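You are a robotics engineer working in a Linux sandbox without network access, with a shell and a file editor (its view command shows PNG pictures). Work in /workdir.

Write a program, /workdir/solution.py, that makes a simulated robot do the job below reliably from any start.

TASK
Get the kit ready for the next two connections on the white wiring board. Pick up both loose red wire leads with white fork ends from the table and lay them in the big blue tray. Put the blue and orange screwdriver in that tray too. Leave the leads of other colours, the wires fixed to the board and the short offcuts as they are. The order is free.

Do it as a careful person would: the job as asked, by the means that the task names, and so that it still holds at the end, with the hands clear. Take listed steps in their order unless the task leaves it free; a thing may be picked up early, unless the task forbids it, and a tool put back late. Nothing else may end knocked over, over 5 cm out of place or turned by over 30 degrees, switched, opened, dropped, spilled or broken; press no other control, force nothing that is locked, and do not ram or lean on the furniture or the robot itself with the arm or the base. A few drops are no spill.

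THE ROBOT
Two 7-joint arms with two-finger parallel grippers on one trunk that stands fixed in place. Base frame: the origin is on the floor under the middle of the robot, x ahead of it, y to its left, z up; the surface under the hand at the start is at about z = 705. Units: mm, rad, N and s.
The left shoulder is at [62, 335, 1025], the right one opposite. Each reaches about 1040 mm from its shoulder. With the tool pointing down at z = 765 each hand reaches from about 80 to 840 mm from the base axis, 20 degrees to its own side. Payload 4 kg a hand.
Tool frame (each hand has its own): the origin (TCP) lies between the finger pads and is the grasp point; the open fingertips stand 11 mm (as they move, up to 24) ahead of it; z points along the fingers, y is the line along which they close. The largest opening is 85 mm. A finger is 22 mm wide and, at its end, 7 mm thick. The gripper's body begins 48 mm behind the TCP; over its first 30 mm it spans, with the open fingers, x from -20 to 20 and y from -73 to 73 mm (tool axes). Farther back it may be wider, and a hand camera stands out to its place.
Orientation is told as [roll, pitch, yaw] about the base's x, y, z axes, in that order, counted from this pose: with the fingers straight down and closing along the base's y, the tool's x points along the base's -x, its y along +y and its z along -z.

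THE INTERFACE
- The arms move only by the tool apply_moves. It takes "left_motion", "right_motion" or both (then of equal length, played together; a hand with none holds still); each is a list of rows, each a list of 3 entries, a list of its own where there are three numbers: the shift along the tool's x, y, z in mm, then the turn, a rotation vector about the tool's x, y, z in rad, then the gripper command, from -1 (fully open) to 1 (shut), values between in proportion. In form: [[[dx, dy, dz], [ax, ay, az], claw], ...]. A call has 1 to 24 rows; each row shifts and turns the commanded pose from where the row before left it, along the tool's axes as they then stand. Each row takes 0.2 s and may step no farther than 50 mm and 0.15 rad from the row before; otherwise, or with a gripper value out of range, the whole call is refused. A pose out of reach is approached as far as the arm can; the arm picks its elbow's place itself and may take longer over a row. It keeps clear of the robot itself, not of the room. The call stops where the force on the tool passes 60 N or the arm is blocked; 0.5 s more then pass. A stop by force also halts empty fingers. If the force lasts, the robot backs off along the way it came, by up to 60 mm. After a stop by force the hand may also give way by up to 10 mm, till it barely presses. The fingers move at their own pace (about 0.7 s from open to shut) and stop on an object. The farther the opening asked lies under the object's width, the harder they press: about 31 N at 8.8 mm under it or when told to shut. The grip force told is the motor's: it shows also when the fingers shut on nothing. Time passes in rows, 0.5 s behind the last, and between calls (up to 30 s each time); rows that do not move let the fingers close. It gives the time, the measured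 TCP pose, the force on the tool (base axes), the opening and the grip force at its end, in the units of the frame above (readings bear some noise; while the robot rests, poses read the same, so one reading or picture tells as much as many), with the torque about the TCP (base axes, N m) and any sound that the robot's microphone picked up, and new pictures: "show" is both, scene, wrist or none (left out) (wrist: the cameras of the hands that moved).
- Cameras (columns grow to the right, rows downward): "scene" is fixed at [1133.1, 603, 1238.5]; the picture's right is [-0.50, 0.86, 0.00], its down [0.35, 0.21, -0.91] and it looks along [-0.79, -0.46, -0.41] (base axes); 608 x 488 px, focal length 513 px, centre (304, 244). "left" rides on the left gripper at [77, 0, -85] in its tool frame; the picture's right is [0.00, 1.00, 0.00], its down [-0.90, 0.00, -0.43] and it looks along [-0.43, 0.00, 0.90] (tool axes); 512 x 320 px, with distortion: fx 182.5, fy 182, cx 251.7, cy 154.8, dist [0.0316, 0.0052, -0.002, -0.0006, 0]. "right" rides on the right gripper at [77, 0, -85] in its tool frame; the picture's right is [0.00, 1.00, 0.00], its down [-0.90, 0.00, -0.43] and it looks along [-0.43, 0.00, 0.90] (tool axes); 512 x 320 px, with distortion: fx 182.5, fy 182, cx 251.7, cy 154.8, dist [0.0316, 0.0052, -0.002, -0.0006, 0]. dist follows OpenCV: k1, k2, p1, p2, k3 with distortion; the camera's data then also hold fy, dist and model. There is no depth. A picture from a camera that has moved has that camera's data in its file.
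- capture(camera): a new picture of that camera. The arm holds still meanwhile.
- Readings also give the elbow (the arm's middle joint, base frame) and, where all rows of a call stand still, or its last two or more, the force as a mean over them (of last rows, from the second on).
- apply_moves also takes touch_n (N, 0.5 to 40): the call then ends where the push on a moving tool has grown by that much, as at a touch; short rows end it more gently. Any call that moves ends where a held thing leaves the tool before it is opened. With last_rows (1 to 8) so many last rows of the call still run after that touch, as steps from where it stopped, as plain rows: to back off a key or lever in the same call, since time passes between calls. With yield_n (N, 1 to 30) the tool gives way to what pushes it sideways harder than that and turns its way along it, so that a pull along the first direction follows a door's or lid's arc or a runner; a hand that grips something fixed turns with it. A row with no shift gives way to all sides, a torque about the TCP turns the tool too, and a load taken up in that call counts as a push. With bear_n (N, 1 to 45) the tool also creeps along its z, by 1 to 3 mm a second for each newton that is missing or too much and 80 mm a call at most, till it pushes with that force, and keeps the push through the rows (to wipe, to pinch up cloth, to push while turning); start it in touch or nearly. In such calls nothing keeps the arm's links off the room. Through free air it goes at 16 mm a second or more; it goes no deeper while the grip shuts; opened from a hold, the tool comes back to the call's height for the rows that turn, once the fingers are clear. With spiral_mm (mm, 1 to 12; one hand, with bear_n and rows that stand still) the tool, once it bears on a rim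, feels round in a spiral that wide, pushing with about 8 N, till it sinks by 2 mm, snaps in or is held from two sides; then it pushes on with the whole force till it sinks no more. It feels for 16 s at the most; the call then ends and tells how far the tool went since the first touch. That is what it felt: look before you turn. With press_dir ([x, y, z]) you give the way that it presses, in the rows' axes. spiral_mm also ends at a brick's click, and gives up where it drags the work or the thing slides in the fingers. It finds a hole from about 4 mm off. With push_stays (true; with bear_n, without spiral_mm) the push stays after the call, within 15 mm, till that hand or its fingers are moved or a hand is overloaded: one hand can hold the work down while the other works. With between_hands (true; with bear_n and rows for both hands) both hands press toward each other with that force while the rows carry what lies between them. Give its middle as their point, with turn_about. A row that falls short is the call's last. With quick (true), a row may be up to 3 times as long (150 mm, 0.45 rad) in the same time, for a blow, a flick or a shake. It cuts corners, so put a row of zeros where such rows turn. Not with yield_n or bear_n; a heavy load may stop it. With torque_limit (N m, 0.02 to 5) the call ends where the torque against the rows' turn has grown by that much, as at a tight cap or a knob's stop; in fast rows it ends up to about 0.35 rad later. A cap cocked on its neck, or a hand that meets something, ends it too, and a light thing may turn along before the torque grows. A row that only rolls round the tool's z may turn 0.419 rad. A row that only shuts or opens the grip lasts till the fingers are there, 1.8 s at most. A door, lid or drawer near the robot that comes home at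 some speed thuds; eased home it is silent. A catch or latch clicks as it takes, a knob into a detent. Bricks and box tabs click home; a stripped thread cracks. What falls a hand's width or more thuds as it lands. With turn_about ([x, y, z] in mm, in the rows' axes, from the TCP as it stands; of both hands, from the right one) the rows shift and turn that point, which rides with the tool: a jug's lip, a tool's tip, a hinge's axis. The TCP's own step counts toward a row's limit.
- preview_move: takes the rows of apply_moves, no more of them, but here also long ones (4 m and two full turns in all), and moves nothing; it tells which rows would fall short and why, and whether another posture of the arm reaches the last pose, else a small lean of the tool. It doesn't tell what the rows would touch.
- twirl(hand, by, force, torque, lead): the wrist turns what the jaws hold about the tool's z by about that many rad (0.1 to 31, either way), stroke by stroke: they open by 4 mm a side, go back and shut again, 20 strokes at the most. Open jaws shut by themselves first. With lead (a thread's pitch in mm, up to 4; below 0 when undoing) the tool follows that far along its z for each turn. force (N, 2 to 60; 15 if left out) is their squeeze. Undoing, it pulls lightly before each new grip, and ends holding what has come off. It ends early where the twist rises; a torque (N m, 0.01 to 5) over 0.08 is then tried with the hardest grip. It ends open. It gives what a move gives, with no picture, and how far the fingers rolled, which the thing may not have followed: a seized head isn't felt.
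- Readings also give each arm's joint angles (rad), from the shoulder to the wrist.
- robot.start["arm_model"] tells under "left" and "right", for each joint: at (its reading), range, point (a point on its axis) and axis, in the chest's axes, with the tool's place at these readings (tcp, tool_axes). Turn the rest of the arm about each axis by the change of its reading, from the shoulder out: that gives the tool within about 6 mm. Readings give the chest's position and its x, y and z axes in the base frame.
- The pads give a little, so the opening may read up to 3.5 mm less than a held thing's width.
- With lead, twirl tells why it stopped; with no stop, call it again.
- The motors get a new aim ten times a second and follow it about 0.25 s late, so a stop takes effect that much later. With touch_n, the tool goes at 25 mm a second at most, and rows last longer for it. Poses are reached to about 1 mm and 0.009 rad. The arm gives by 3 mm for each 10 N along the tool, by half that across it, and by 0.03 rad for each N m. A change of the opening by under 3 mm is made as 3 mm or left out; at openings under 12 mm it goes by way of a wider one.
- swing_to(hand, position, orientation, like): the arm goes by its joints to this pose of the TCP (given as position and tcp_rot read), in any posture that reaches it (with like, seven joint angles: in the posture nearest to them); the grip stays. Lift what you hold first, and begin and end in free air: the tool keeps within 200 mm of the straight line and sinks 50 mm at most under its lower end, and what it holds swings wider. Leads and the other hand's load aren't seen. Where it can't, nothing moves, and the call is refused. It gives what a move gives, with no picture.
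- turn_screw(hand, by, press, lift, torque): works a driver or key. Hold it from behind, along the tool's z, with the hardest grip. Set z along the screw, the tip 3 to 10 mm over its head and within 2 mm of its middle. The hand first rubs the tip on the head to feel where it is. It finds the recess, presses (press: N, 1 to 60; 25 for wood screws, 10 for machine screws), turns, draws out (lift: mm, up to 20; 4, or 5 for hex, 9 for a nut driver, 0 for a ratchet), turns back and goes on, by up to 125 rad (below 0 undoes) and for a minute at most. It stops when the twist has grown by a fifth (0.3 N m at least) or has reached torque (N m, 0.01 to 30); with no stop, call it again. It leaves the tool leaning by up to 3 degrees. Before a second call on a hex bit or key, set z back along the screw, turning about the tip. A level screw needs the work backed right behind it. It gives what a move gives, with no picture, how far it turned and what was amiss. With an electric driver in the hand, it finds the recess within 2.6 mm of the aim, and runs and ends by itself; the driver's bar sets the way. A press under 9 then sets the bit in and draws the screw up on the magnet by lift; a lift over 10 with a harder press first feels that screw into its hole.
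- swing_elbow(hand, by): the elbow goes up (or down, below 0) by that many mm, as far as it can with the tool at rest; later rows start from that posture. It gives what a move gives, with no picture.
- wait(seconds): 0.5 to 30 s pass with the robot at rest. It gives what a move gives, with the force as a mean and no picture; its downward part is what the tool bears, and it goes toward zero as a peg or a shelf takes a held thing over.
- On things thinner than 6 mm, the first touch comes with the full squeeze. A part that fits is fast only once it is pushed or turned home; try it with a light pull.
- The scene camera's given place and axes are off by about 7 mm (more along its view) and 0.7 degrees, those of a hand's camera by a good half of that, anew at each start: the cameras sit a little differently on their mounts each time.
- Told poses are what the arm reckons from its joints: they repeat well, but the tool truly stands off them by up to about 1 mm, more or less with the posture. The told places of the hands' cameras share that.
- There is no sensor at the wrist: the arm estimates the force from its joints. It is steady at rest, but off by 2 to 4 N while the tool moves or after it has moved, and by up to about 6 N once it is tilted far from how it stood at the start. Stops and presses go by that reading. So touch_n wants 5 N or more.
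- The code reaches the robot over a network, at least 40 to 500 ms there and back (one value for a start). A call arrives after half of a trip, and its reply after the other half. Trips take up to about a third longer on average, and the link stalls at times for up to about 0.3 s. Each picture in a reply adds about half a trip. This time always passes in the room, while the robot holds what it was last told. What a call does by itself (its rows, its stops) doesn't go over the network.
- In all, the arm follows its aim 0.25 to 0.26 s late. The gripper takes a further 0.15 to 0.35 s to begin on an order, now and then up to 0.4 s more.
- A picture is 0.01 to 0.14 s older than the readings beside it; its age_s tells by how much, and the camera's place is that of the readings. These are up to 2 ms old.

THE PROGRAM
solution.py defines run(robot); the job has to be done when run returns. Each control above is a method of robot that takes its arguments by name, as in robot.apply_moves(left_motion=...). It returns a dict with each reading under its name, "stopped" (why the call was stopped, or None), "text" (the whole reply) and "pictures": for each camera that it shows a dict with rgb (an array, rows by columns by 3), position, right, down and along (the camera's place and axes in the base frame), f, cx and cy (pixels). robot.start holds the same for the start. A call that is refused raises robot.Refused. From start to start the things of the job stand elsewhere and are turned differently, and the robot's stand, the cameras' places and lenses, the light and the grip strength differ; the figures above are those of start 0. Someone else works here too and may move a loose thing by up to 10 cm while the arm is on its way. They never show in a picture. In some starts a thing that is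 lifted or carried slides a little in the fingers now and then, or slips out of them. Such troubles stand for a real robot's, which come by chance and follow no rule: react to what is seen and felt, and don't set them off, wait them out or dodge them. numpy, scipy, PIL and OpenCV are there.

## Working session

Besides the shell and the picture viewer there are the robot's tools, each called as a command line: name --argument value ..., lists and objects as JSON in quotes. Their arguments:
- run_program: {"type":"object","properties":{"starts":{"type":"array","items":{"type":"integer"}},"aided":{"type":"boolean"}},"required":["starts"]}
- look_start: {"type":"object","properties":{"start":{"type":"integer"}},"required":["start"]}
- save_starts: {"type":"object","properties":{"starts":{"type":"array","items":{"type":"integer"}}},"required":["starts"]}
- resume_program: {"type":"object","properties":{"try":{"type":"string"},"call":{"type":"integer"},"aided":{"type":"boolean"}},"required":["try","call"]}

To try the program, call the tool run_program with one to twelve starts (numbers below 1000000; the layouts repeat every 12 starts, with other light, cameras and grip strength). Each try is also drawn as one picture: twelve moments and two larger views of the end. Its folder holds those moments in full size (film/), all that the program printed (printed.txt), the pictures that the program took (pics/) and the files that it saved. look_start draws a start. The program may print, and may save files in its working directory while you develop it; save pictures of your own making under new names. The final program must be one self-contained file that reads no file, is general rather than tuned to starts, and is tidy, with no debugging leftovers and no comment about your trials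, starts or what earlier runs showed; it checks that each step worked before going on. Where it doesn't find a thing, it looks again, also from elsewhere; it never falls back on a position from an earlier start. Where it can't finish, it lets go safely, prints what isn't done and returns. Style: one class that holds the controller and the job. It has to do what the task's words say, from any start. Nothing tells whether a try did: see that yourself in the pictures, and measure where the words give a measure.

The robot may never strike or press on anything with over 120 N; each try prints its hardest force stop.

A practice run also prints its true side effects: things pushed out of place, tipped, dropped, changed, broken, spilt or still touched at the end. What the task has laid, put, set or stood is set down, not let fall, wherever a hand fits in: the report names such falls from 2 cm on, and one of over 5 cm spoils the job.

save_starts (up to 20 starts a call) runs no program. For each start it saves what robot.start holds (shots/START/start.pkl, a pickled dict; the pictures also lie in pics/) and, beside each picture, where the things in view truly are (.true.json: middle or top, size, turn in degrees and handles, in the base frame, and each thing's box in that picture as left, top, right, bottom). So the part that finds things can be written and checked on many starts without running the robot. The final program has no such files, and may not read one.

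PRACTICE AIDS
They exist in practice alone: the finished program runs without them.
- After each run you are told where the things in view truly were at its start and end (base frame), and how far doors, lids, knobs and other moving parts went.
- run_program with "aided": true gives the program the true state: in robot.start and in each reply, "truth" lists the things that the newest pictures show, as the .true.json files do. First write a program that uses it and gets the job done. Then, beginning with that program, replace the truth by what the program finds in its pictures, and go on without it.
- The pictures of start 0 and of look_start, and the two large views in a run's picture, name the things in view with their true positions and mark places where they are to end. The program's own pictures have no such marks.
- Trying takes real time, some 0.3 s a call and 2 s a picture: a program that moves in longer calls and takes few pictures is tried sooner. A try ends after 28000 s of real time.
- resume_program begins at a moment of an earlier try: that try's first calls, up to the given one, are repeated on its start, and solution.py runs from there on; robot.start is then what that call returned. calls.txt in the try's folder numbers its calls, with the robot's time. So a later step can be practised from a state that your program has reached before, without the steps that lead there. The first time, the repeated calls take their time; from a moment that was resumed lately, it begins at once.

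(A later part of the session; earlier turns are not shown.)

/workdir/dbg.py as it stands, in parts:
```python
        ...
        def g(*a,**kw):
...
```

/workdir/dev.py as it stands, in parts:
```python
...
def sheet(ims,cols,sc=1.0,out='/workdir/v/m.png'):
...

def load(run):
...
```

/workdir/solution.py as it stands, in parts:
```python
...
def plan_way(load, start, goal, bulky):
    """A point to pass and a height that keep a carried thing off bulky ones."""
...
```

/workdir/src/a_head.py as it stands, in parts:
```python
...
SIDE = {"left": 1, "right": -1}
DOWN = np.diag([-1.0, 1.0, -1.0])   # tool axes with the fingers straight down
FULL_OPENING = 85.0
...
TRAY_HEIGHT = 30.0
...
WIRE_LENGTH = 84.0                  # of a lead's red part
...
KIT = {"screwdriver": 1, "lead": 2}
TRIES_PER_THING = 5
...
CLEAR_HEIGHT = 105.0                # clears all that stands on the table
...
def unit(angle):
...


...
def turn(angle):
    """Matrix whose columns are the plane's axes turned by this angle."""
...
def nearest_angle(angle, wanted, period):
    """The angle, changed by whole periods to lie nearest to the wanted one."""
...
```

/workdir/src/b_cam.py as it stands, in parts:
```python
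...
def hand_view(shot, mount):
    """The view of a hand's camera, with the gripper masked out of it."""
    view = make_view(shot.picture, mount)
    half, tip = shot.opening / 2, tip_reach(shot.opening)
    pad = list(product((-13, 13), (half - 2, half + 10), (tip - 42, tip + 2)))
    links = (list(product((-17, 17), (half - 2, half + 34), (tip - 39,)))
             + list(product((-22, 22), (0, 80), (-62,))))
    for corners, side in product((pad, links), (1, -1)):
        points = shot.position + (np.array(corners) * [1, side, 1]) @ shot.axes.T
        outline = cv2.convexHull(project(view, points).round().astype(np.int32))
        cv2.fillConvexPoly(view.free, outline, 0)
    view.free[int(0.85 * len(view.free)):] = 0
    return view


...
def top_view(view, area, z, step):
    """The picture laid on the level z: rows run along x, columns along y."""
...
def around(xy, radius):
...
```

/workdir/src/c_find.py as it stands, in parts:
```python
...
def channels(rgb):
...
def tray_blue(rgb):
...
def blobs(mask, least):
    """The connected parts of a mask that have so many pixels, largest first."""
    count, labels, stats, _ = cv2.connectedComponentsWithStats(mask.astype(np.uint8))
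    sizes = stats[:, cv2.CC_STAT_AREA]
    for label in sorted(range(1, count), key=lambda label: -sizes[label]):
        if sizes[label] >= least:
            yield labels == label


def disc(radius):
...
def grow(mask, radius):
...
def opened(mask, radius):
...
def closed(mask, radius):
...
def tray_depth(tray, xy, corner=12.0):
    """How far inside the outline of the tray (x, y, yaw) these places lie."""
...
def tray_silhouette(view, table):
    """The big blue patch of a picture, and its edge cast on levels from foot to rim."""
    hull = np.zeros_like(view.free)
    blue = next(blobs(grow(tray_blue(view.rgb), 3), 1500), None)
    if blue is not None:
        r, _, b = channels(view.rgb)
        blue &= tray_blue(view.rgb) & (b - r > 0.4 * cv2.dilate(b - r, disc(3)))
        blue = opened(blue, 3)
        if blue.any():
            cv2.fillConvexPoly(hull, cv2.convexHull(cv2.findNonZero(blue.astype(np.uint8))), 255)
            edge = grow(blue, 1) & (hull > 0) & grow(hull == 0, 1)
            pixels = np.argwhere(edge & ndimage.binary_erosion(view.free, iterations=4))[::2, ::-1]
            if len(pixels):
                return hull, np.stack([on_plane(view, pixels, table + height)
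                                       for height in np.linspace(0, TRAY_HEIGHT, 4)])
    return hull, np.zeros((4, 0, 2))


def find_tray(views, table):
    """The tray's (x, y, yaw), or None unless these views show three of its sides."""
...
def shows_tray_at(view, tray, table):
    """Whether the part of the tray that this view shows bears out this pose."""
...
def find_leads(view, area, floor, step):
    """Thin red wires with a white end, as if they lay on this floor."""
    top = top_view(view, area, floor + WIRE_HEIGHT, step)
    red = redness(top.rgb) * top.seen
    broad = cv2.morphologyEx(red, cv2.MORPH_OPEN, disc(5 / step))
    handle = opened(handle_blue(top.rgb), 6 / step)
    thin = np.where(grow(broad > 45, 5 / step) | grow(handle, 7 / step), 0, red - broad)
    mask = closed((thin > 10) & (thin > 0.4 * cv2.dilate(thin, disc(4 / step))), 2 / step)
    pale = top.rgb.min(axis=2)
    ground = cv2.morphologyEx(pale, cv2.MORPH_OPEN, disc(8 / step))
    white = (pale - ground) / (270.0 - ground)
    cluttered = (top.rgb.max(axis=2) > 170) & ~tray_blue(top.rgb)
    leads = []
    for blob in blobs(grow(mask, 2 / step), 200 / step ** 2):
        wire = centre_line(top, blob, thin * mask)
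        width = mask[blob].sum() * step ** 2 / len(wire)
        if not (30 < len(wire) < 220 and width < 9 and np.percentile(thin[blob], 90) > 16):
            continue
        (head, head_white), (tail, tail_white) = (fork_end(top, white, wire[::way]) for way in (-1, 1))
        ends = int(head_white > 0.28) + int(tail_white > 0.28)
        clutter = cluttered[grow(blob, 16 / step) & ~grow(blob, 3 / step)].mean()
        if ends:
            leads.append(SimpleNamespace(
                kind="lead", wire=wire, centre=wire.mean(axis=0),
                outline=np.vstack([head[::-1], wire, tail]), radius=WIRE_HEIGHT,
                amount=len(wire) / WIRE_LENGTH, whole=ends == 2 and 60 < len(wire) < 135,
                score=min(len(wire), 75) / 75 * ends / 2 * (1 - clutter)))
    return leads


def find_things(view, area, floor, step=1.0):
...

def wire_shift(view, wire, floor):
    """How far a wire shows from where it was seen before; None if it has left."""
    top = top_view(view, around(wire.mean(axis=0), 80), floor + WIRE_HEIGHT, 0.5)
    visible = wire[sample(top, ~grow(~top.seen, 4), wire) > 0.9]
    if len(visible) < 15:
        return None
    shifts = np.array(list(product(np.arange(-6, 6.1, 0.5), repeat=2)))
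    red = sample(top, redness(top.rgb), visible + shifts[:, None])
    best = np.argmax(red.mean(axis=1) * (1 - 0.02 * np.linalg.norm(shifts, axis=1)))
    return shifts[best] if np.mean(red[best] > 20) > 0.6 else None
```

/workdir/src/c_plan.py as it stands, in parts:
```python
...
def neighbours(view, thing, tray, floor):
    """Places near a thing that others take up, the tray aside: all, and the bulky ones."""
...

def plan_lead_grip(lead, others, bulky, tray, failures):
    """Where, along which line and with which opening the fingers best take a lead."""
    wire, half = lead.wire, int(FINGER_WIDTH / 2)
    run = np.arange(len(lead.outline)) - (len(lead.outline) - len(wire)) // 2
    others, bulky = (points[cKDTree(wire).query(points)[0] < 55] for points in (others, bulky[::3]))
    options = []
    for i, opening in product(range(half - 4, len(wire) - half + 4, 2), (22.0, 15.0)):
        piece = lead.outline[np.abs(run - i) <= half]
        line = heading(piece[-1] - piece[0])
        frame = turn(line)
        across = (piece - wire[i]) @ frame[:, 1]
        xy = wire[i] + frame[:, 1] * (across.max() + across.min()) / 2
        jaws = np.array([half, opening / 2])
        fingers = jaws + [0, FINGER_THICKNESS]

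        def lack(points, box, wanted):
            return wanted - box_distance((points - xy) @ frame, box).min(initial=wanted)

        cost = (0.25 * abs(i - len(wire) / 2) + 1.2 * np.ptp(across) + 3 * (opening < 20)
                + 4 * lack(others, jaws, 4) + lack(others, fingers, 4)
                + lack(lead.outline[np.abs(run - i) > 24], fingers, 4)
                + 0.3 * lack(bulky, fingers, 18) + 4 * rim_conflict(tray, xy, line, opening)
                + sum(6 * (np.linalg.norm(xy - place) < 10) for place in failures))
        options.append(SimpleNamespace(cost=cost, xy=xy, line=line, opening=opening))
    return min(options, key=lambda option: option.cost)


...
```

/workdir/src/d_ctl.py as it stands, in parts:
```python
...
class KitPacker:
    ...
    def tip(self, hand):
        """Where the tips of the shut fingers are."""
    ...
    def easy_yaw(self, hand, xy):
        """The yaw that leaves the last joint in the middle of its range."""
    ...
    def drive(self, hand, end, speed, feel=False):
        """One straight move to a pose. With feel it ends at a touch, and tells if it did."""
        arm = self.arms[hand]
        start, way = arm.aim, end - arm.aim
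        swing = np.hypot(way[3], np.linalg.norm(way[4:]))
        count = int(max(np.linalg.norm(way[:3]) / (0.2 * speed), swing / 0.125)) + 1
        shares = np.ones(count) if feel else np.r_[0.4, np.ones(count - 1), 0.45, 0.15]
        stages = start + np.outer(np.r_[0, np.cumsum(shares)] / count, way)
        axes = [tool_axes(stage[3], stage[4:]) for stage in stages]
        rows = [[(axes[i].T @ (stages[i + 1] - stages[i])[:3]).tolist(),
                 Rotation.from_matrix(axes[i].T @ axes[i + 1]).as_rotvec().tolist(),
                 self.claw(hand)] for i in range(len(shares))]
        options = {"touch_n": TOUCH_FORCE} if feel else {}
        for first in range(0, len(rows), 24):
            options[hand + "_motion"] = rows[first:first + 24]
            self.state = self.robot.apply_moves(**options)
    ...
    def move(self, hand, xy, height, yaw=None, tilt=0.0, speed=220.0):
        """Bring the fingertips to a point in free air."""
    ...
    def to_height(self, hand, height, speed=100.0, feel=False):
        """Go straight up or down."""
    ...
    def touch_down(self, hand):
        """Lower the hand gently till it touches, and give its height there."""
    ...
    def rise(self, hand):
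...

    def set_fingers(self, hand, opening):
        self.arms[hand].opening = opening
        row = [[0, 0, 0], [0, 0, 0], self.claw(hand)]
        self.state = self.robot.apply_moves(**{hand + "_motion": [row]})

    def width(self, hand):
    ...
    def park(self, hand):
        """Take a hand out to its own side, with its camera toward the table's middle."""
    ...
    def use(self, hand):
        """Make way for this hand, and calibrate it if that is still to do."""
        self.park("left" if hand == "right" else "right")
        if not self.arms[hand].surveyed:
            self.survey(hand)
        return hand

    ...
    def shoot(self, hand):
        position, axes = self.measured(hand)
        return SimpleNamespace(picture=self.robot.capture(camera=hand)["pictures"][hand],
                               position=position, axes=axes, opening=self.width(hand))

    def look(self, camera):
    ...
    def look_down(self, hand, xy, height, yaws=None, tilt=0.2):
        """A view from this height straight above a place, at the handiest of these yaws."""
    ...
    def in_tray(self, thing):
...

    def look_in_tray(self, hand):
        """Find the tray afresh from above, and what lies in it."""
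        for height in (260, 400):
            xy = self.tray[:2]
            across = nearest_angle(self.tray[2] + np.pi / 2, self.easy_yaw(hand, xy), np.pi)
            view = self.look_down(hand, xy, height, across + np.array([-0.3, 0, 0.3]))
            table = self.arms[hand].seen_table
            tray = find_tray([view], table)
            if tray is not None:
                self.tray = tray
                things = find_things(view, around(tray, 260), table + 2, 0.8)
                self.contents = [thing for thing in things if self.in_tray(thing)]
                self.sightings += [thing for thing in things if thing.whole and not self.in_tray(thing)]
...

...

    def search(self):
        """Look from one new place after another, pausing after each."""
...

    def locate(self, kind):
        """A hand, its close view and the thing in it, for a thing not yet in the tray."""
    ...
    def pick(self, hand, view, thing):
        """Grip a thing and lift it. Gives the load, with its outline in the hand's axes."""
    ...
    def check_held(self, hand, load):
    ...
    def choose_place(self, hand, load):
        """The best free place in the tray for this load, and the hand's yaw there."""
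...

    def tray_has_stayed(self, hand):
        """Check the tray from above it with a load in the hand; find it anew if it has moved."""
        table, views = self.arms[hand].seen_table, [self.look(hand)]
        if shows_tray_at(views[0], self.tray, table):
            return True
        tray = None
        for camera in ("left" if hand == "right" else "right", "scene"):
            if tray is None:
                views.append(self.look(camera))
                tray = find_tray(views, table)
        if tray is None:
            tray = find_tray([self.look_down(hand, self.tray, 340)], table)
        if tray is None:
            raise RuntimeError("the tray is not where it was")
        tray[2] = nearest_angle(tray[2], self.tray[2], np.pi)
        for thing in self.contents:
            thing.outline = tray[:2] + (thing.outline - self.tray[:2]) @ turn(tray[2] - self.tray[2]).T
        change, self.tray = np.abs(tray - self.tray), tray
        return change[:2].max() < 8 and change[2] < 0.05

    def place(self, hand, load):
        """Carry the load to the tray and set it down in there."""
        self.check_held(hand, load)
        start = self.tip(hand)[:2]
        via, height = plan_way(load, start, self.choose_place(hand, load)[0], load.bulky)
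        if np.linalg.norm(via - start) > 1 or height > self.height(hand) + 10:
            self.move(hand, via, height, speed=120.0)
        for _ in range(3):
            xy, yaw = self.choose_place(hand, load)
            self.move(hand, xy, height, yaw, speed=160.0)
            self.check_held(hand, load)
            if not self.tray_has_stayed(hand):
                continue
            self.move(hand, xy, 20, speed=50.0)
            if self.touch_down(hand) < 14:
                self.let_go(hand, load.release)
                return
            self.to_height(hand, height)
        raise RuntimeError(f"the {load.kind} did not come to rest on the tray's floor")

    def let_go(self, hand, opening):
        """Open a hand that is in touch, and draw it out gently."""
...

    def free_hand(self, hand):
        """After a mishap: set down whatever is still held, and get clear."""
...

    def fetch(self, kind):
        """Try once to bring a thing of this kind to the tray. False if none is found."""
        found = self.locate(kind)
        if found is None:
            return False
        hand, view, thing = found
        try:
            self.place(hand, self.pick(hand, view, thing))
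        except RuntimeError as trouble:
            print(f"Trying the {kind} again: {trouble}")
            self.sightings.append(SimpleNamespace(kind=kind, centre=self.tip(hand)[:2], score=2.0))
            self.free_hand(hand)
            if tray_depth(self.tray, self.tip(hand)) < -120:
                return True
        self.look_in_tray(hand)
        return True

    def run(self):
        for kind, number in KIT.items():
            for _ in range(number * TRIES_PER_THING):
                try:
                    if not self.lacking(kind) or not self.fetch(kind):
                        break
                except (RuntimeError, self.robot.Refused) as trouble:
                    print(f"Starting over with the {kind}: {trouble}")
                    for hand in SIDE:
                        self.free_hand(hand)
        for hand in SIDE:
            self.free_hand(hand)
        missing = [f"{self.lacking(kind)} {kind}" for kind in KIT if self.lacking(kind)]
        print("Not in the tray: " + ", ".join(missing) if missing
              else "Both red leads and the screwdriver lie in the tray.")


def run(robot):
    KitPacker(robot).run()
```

View /workdir/v/m.png

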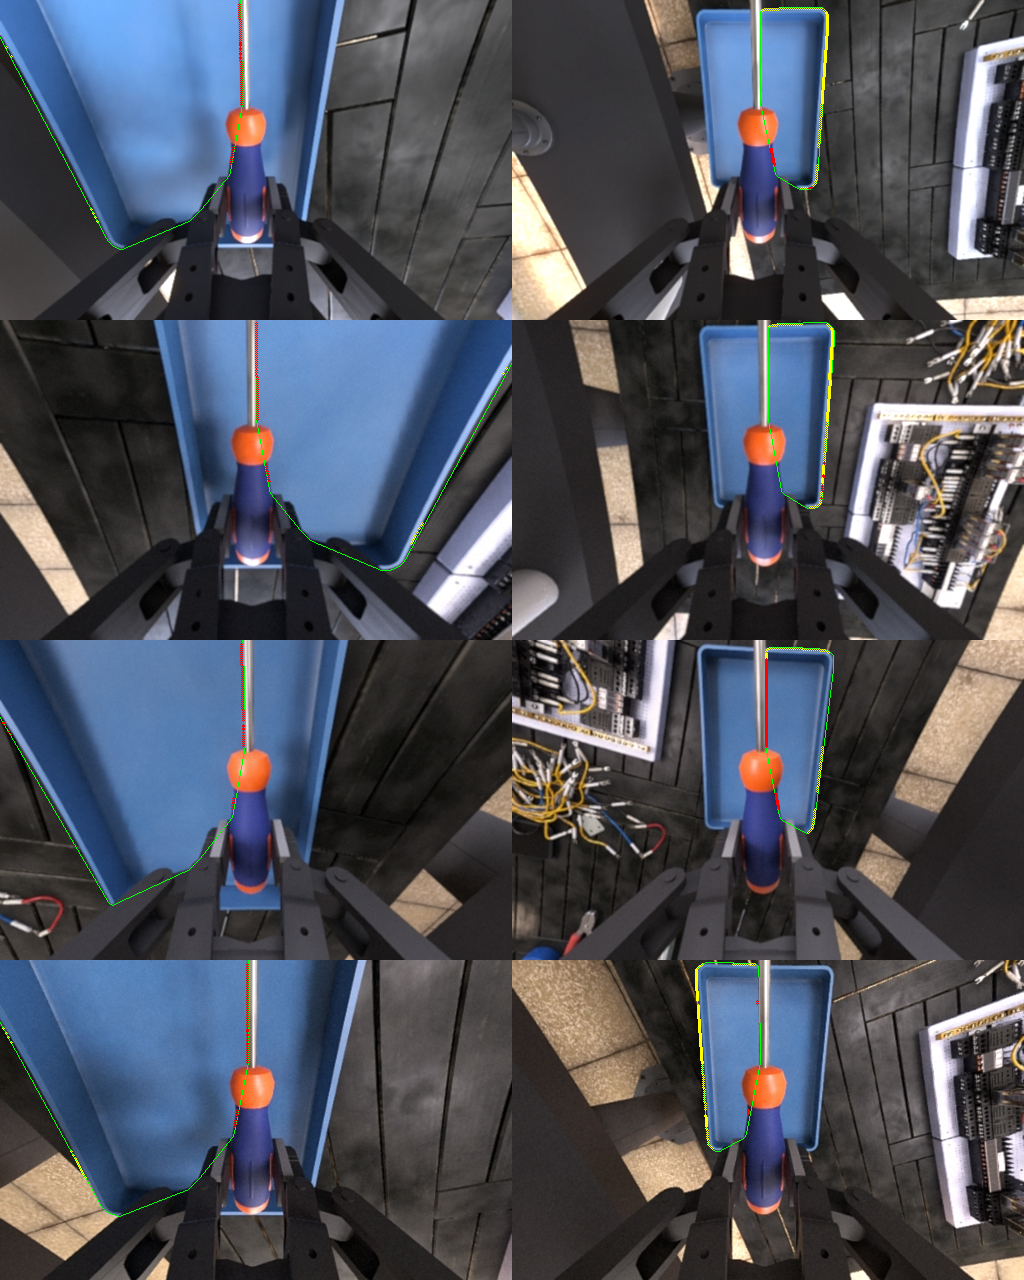

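```bash
cd /workdir && cat > leadviews.py <<'EOF'
import sys,re
from dev import *
ims=[]
for run in sys.argv[1:]:
    views,arms,tray,cont=load(run)
    L=open(f'runs/{run}/log.txt').read().split('\n')
    last=None;row=None
    for l in L:
        m=re.search(r'look \[(\w+)\]\s+#(\d+)',l)
        if m:
            last=int(m.group(2))
            if row is not None and len(row)<4: row.append(last)
        if 'plan_lead_grip' in l:
            row=[last]; ims.append((run,row)); print(run,l[l.index('->'):][:100])
        if row is not None and 'set_fingers' in l and ',0.00]' in l: print('   ',l[l.index('tip'):][:40])
out=[]
for run,row in ims:
    views,arms,tray,cont=load(run)
    for j in range(4):
        im=views[row[j]][2].rgb[:260,96:416].copy() if j<len(row) else np.zeros((260,320,3),np.uint8)
        if j==0: im=cv2.resize(views[row[j]][2].rgb[45:175,176:336],(320,260),interpolation=cv2.INTER_CUBIC); cv2.putText(im,run,(2,12),0,0.45,(0,255,0))
        out.append(im)
sheet(out,4,1.0)
EOF
python3 leadviews.py 007_start27 007_start29
```

```text
007_start27 -> {cost=0.87 xy=[372.49, 203.06] line=0.94 opening=22.00}  
    tip [373.1, 202.9, 705.4] w 2.6 q [0.7, 
007_start27 -> {cost=9.28 xy=[711.28, 246.84] line=-0.61 opening=15.00}  
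    tip [711.3, 247.0, 705.6] w 4.0 q [0.2, 
007_start29 -> {cost=4.40 xy=[660.94, 239.52] line=0.36 opening=22.00}  
    tip [661.3, 236.8, 707.3] w 2.8 q [0.3, 
007_start29 -> {cost=0.83 xy=[379.79, 494.06] line=-0.57 opening=22.00}  
    tip [380.3, 494.1, 705.4] w 2.8 q [-0.4,
```

View /workdir/v/m.png

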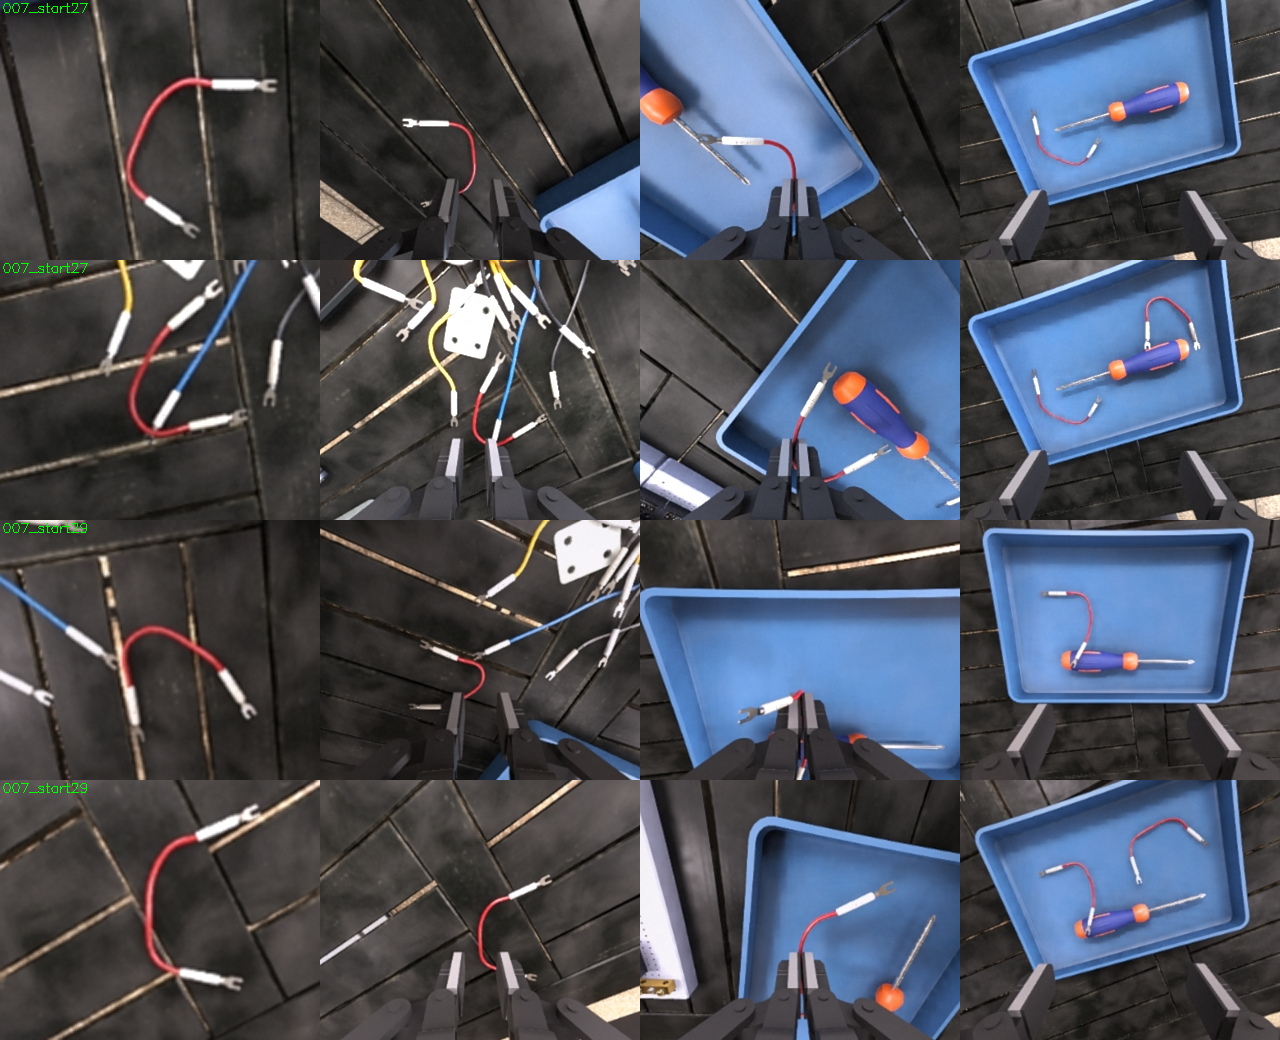

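```bash
cd /workdir && python3 - <<'EOF'
def sub(f,a,b):
    s=open(f).read(); assert s.count(a)==1,(f,a,s.count(a)); open(f,'w').write(s.replace(a,b))
sub('src/b_cam.py','''    """The view of a hand's camera, with the gripper masked out of it."""''','''    """The view of a hand's camera, with the gripper and its load masked out of it."""''')
sub('src/b_cam.py','''    for corners, side in product((pad, links), (1, -1)):''','''    load = list(product((-60, 130), (-7, 7), (tip - 12,)))
    for corners, side in product((pad, links, load) if shot.holding else (pad, links), (1, -1)):''')
sub('src/c_find.py','''    blue = next(blobs(grow(tray_blue(view.rgb), 3), 1500), None)
    if blue is not None:
        r, _, b = channels(view.rgb)
        blue &= tray_blue(view.rgb) & (b - r > 0.4 * cv2.dilate(b - r, disc(3)))
        blue = opened(blue, 3)
''','''    blue = tray_blue(view.rgb)
    patch = next(blobs(grow(blue, 3) | closed(blue, 14) & (view.free == 0), 1500), None)
    if patch is not None:
        r, _, b = channels(view.rgb)
        blue = opened(blue & patch & (b - r > 0.4 * cv2.dilate(b - r, disc(3))), 3)
''')
sub('src/d_ctl.py','''                               position=position, axes=axes, opening=self.width(hand))''','''                               position=position, axes=axes, opening=self.width(hand),
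                               holding=self.arms[hand].opening == 0)''')
sub('src/c_plan.py','''0.25 * abs(i - len(wire) / 2) + 1.2 * np.ptp(across)''','''0.1 * abs(i - len(wire) / 2) + 2.5 * np.ptp(across)''')
EOF
cat > t4.py <<'EOF'
from dev import *
import sys
out=[]
for run in sys.argv[1:]:
    views,arms,tray,cont=load(run)
    L=open(f'runs/{run}/log.txt').read().split('\n')
    import re
    for l in L:
        m=re.search(r'look \[(\w+)\]\s+#(\d+)',l)
        if m: last=int(m.group(2))
        if 'plan_lead_grip' in l:
            c=np.array(eval(re.search(r'centre=(\[.*?\])',l).group(1)))
            v=views[last][2]; z=arms[views[last][1]].seen_table
            lead=min(find_leads(v,around(c,200),z,0.7),key=lambda t:np.linalg.norm(t.centre-c))
            o,b=neighbours(v,lead,tray,z); g=plan_lead_grip(lead,o,b,tray,[])
            top=top_view(v,around(c,70),z+3,140/250); im=top.rgb.copy()
            P=lambda p:tuple(((np.array(p)-top.corner)/top.step)[::-1].round().astype(int).tolist())
            for p in o[::3]: cv2.circle(im,P(p),0,(255,0,255))
            for s in (1,-1):
                cs=[g.xy+turn(g.line)@[a,s*bb] for a,bb in ((-11,g.opening/2),(11,g.opening/2),(11,g.opening/2+7),(-11,g.opening/2+7))]
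                cv2.polylines(im,[np.array([P(p) for p in cs])],True,(0,255,0))
            i=np.linalg.norm(lead.wire-g.xy,axis=1).argmin()
            cv2.putText(im,f'{run[4:]} {g.cost:.1f} i{i-len(lead.wire)//2}',(2,12),0,0.45,(0,255,0)); out.append(im)
sheet(out,4)
EOF
python3 t4.py 007_start{24,25,27,28,29,30} 006_start{2,11}
```

```text
(no output)
```

View /workdir/v/m.png

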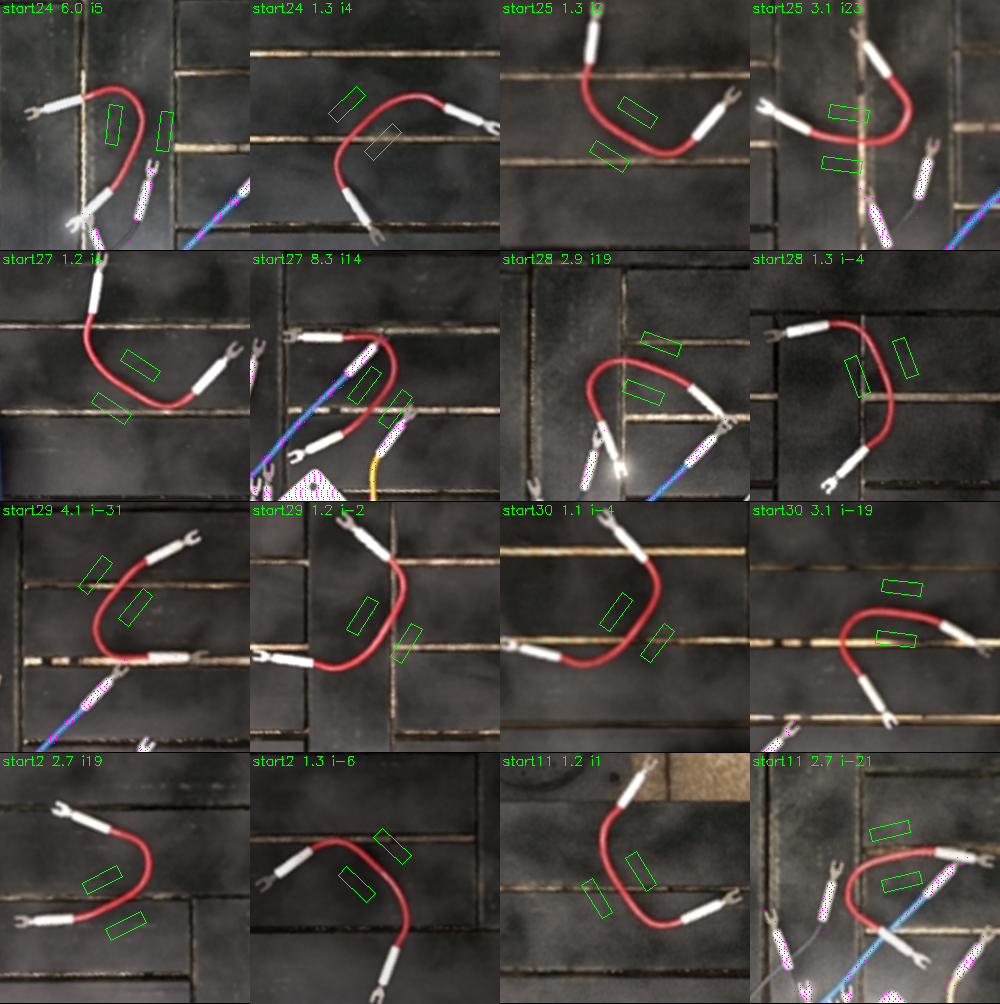

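```bash
cd /workdir && cat > ed.py <<'EOF'
def sub(f,a,b):
    f='/workdir/src/'+f
    s=open(f).read(); assert s.count(a)==1,(f,a,s.count(a)); open(f,'w').write(s.replace(a,b))
def span(f,a,b,new):
    f='/workdir/src/'+f
    s=open(f).read(); assert s.count(a)==1,(f,a,s.count(a)); i=s.index(a); j=s.index(b,i+1) if b else len(s)
    open(f,'w').write(s[:i]+new+s[j:])
EOF
python3 - <<'EOF'
from ed import *
span('d_ctl.py','    def look_in_tray','    def search','''    def look_in_tray(self, hand, expected):
        """Find the tray afresh and what lies in it; look again while too few things show."""
        table, looks = self.arms[hand].seen_table, []
        for height, aside in ((260, 0), (380, 0), (270, 45), (270, -45)):
            xy = self.tray[:2] + aside * unit(self.tray[2] + np.pi / 2)
            across = nearest_angle(self.tray[2] + np.pi / 2, self.easy_yaw(hand, xy), np.pi)
            view = self.look_down(hand, xy, height, across + np.array([-0.3, 0, 0.3]))
            tray = find_tray([view], table)
            if tray is None:
                continue
            shift, self.tray = np.linalg.norm(tray[:2] - self.tray[:2]), tray
            things = find_things(view, around(tray, 260), table + 2, 0.8)
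            self.sightings += [thing for thing in things if thing.whole and not self.in_tray(thing)]
            looks.append([thing for thing in things if self.in_tray(thing)])
            if shift < 30 and count(looks[-1]) >= expected:
                break
        if not looks:
            self.tray = None
            raise RuntimeError("the tray is not where it was")
        self.contents = max(reversed(looks), key=count)

    def lacking(self, kind):
        """How many things of this kind the tray still lacks."""
        return max(0, KIT[kind] - count(thing for thing in self.contents if thing.kind == kind))

''')
span('d_ctl.py','    def tray_has_stayed','    def let_go','''    def tray_has_stayed(self, hand):
        """Check the tray with a load held over it. If it has moved, find it anew or forget it."""
        table, views = self.arms[hand].seen_table, [self.look(hand)]
        if shows_tray_at(views[0], self.tray, table):
            return True
        before, tray = self.tray, None
        for camera in (OTHER[hand], "scene"):
            if tray is None:
                views.append(self.look(camera))
                tray = find_tray(views, table)
        if tray is None:
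            tray = find_tray([views[0], self.look_down(hand, before, 340)], table)
        self.tray = tray
        if tray is None:
            return False
        twist = nearest_angle(tray[2] - before[2], 0, np.pi)
        for thing in self.contents:
            thing.outline = tray[:2] + (thing.outline - before[:2]) @ turn(twist).T
        return np.linalg.norm(tray[:2] - before[:2]) < 8 and abs(twist) < 0.05

    def place(self, hand, load):
        """Carry the load to the tray and set it down in there, or else take it back."""
        self.check_held(hand, load)
        start = self.tip(hand)[:2]
        via, height = plan_way(load, start, self.choose_place(hand, load)[0], load.bulky)
        if np.linalg.norm(via - start) > 1 or height > self.height(hand) + 10:
            self.move(hand, via, height, speed=120.0)
        for tolerated_height in (16, 16, TRAY_HEIGHT, TRAY_HEIGHT):
            xy, yaw = self.choose_place(hand, load)
            self.move(hand, xy, height, yaw, speed=160.0)
            self.check_held(hand, load)
            if self.tray_has_stayed(hand):
                self.move(hand, xy, TRAY_HEIGHT + 5, yaw, speed=100.0)
                if self.touch_down(hand) < tolerated_height:
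                    self.let_go(hand, load.release)
                    return
                self.contents.append(SimpleNamespace(kind="felt", amount=0, outline=[xy], radius=20))
                self.to_height(hand, height)
            elif self.tray is None:
                break
        self.rise(hand)
        self.move(hand, start, CLEAR_HEIGHT, load.yaw, speed=160.0)
        raise RuntimeError(f"no place in the tray was found for the {load.kind}")

''')
span('d_ctl.py','    def fetch','def run(robot)','''    def fetch(self, kind):
        """Try once to bring a thing of this kind to the tray. False if none is found."""
        found = self.locate(kind)
        if found is None:
            return False
        hand, view, thing = found
        expected = count(self.contents)
        try:
            self.place(hand, self.pick(hand, view, thing))
            expected += 1
        except RuntimeError as trouble:
            print(f"Looking for the {kind} again: {trouble}")
            self.sightings.append(SimpleNamespace(kind=kind, centre=self.tip(hand)[:2], score=2.0))
            self.free_hand(hand)
        if self.tray is not None and tray_depth(self.tray, self.tip(hand)) > -120:
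            self.look_in_tray(hand, expected)
        return True

    def run(self):
        tries = {kind: number * TRIES_PER_THING for kind, number in KIT.items()}
        while kind := next((kind for kind in KIT if tries[kind] and self.lacking(kind)), None):
            tries[kind] -= 1
            try:
                if not self.fetch(kind):
                    tries[kind] = 0
            except (RuntimeError, self.robot.Refused) as trouble:
                print(f"Starting over with the {kind}: {trouble}")
                for hand in SIDE:
                    self.free_hand(hand)
        for hand in SIDE:
            with suppress(RuntimeError, self.robot.Refused):
                self.park(hand)
        missing = [f"{self.lacking(kind)} {kind}" for kind in KIT if self.lacking(kind)]
        print("Not done. Missing from the tray: " + ", ".join(missing) if missing
              else "Both red leads and the screwdriver lie in the tray.")


''')
sub('d_ctl.py','''self.park("left" if hand == "right" else "right")''','''self.park(OTHER[hand])''')
sub('a_head.py','''DOWN = np''','''OTHER = {"left": "right", "right": "left"}
DOWN = np''')
sub('d_ctl.py','''        count = int(max(''','''        steps = int(max(''')
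sub('d_ctl.py','''np.ones(count) if feel else np.r_[0.4, np.ones(count - 1), 0.45, 0.15]''','''np.ones(steps) if feel else np.r_[0.4, np.ones(steps - 1), 0.45, 0.15]''')
sub('d_ctl.py','''np.cumsum(shares)] / count, way)''','''np.cumsum(shares)] / steps, way)''')
sub('c_find.py','''    count, labels, stats, _ =''','''    total, labels, stats, _ =''')
sub('c_find.py','''range(1, count)''','''range(1, total)''')
sub('c_find.py','''def wire_shift''','''def count(things):
    """How many things these are; a lead may show in pieces, and two may show as one."""
    return int(sum(thing.amount for thing in things) + 0.5)


def wire_shift''')
sub('c_find.py','''        width = mask[blob].sum() * step ** 2 / len(wire)
''','''        on_wire = cKDTree(wire).query(top.xy[blob & mask])[0] < 7
        width = on_wire.sum() * step ** 2 / len(wire)
''')
sub('c_find.py','''                amount=len(wire) / WIRE_LENGTH, whole=ends == 2 and 60 < len(wire) < 135,
''','''                amount=len(wire) / on_wire.mean() / WIRE_LENGTH,
                whole=ends == 2 and 60 < len(wire) < 135,
''')
EOF
cat > build.sh <<'EOF'
cd /workdir && cat src/[a-d]_*.py "$@" > solution.py && python3 -c "import solution" && wc -l solution.py
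EOF
bash build.sh dbg.py
```

```text
1100 solution.py
```

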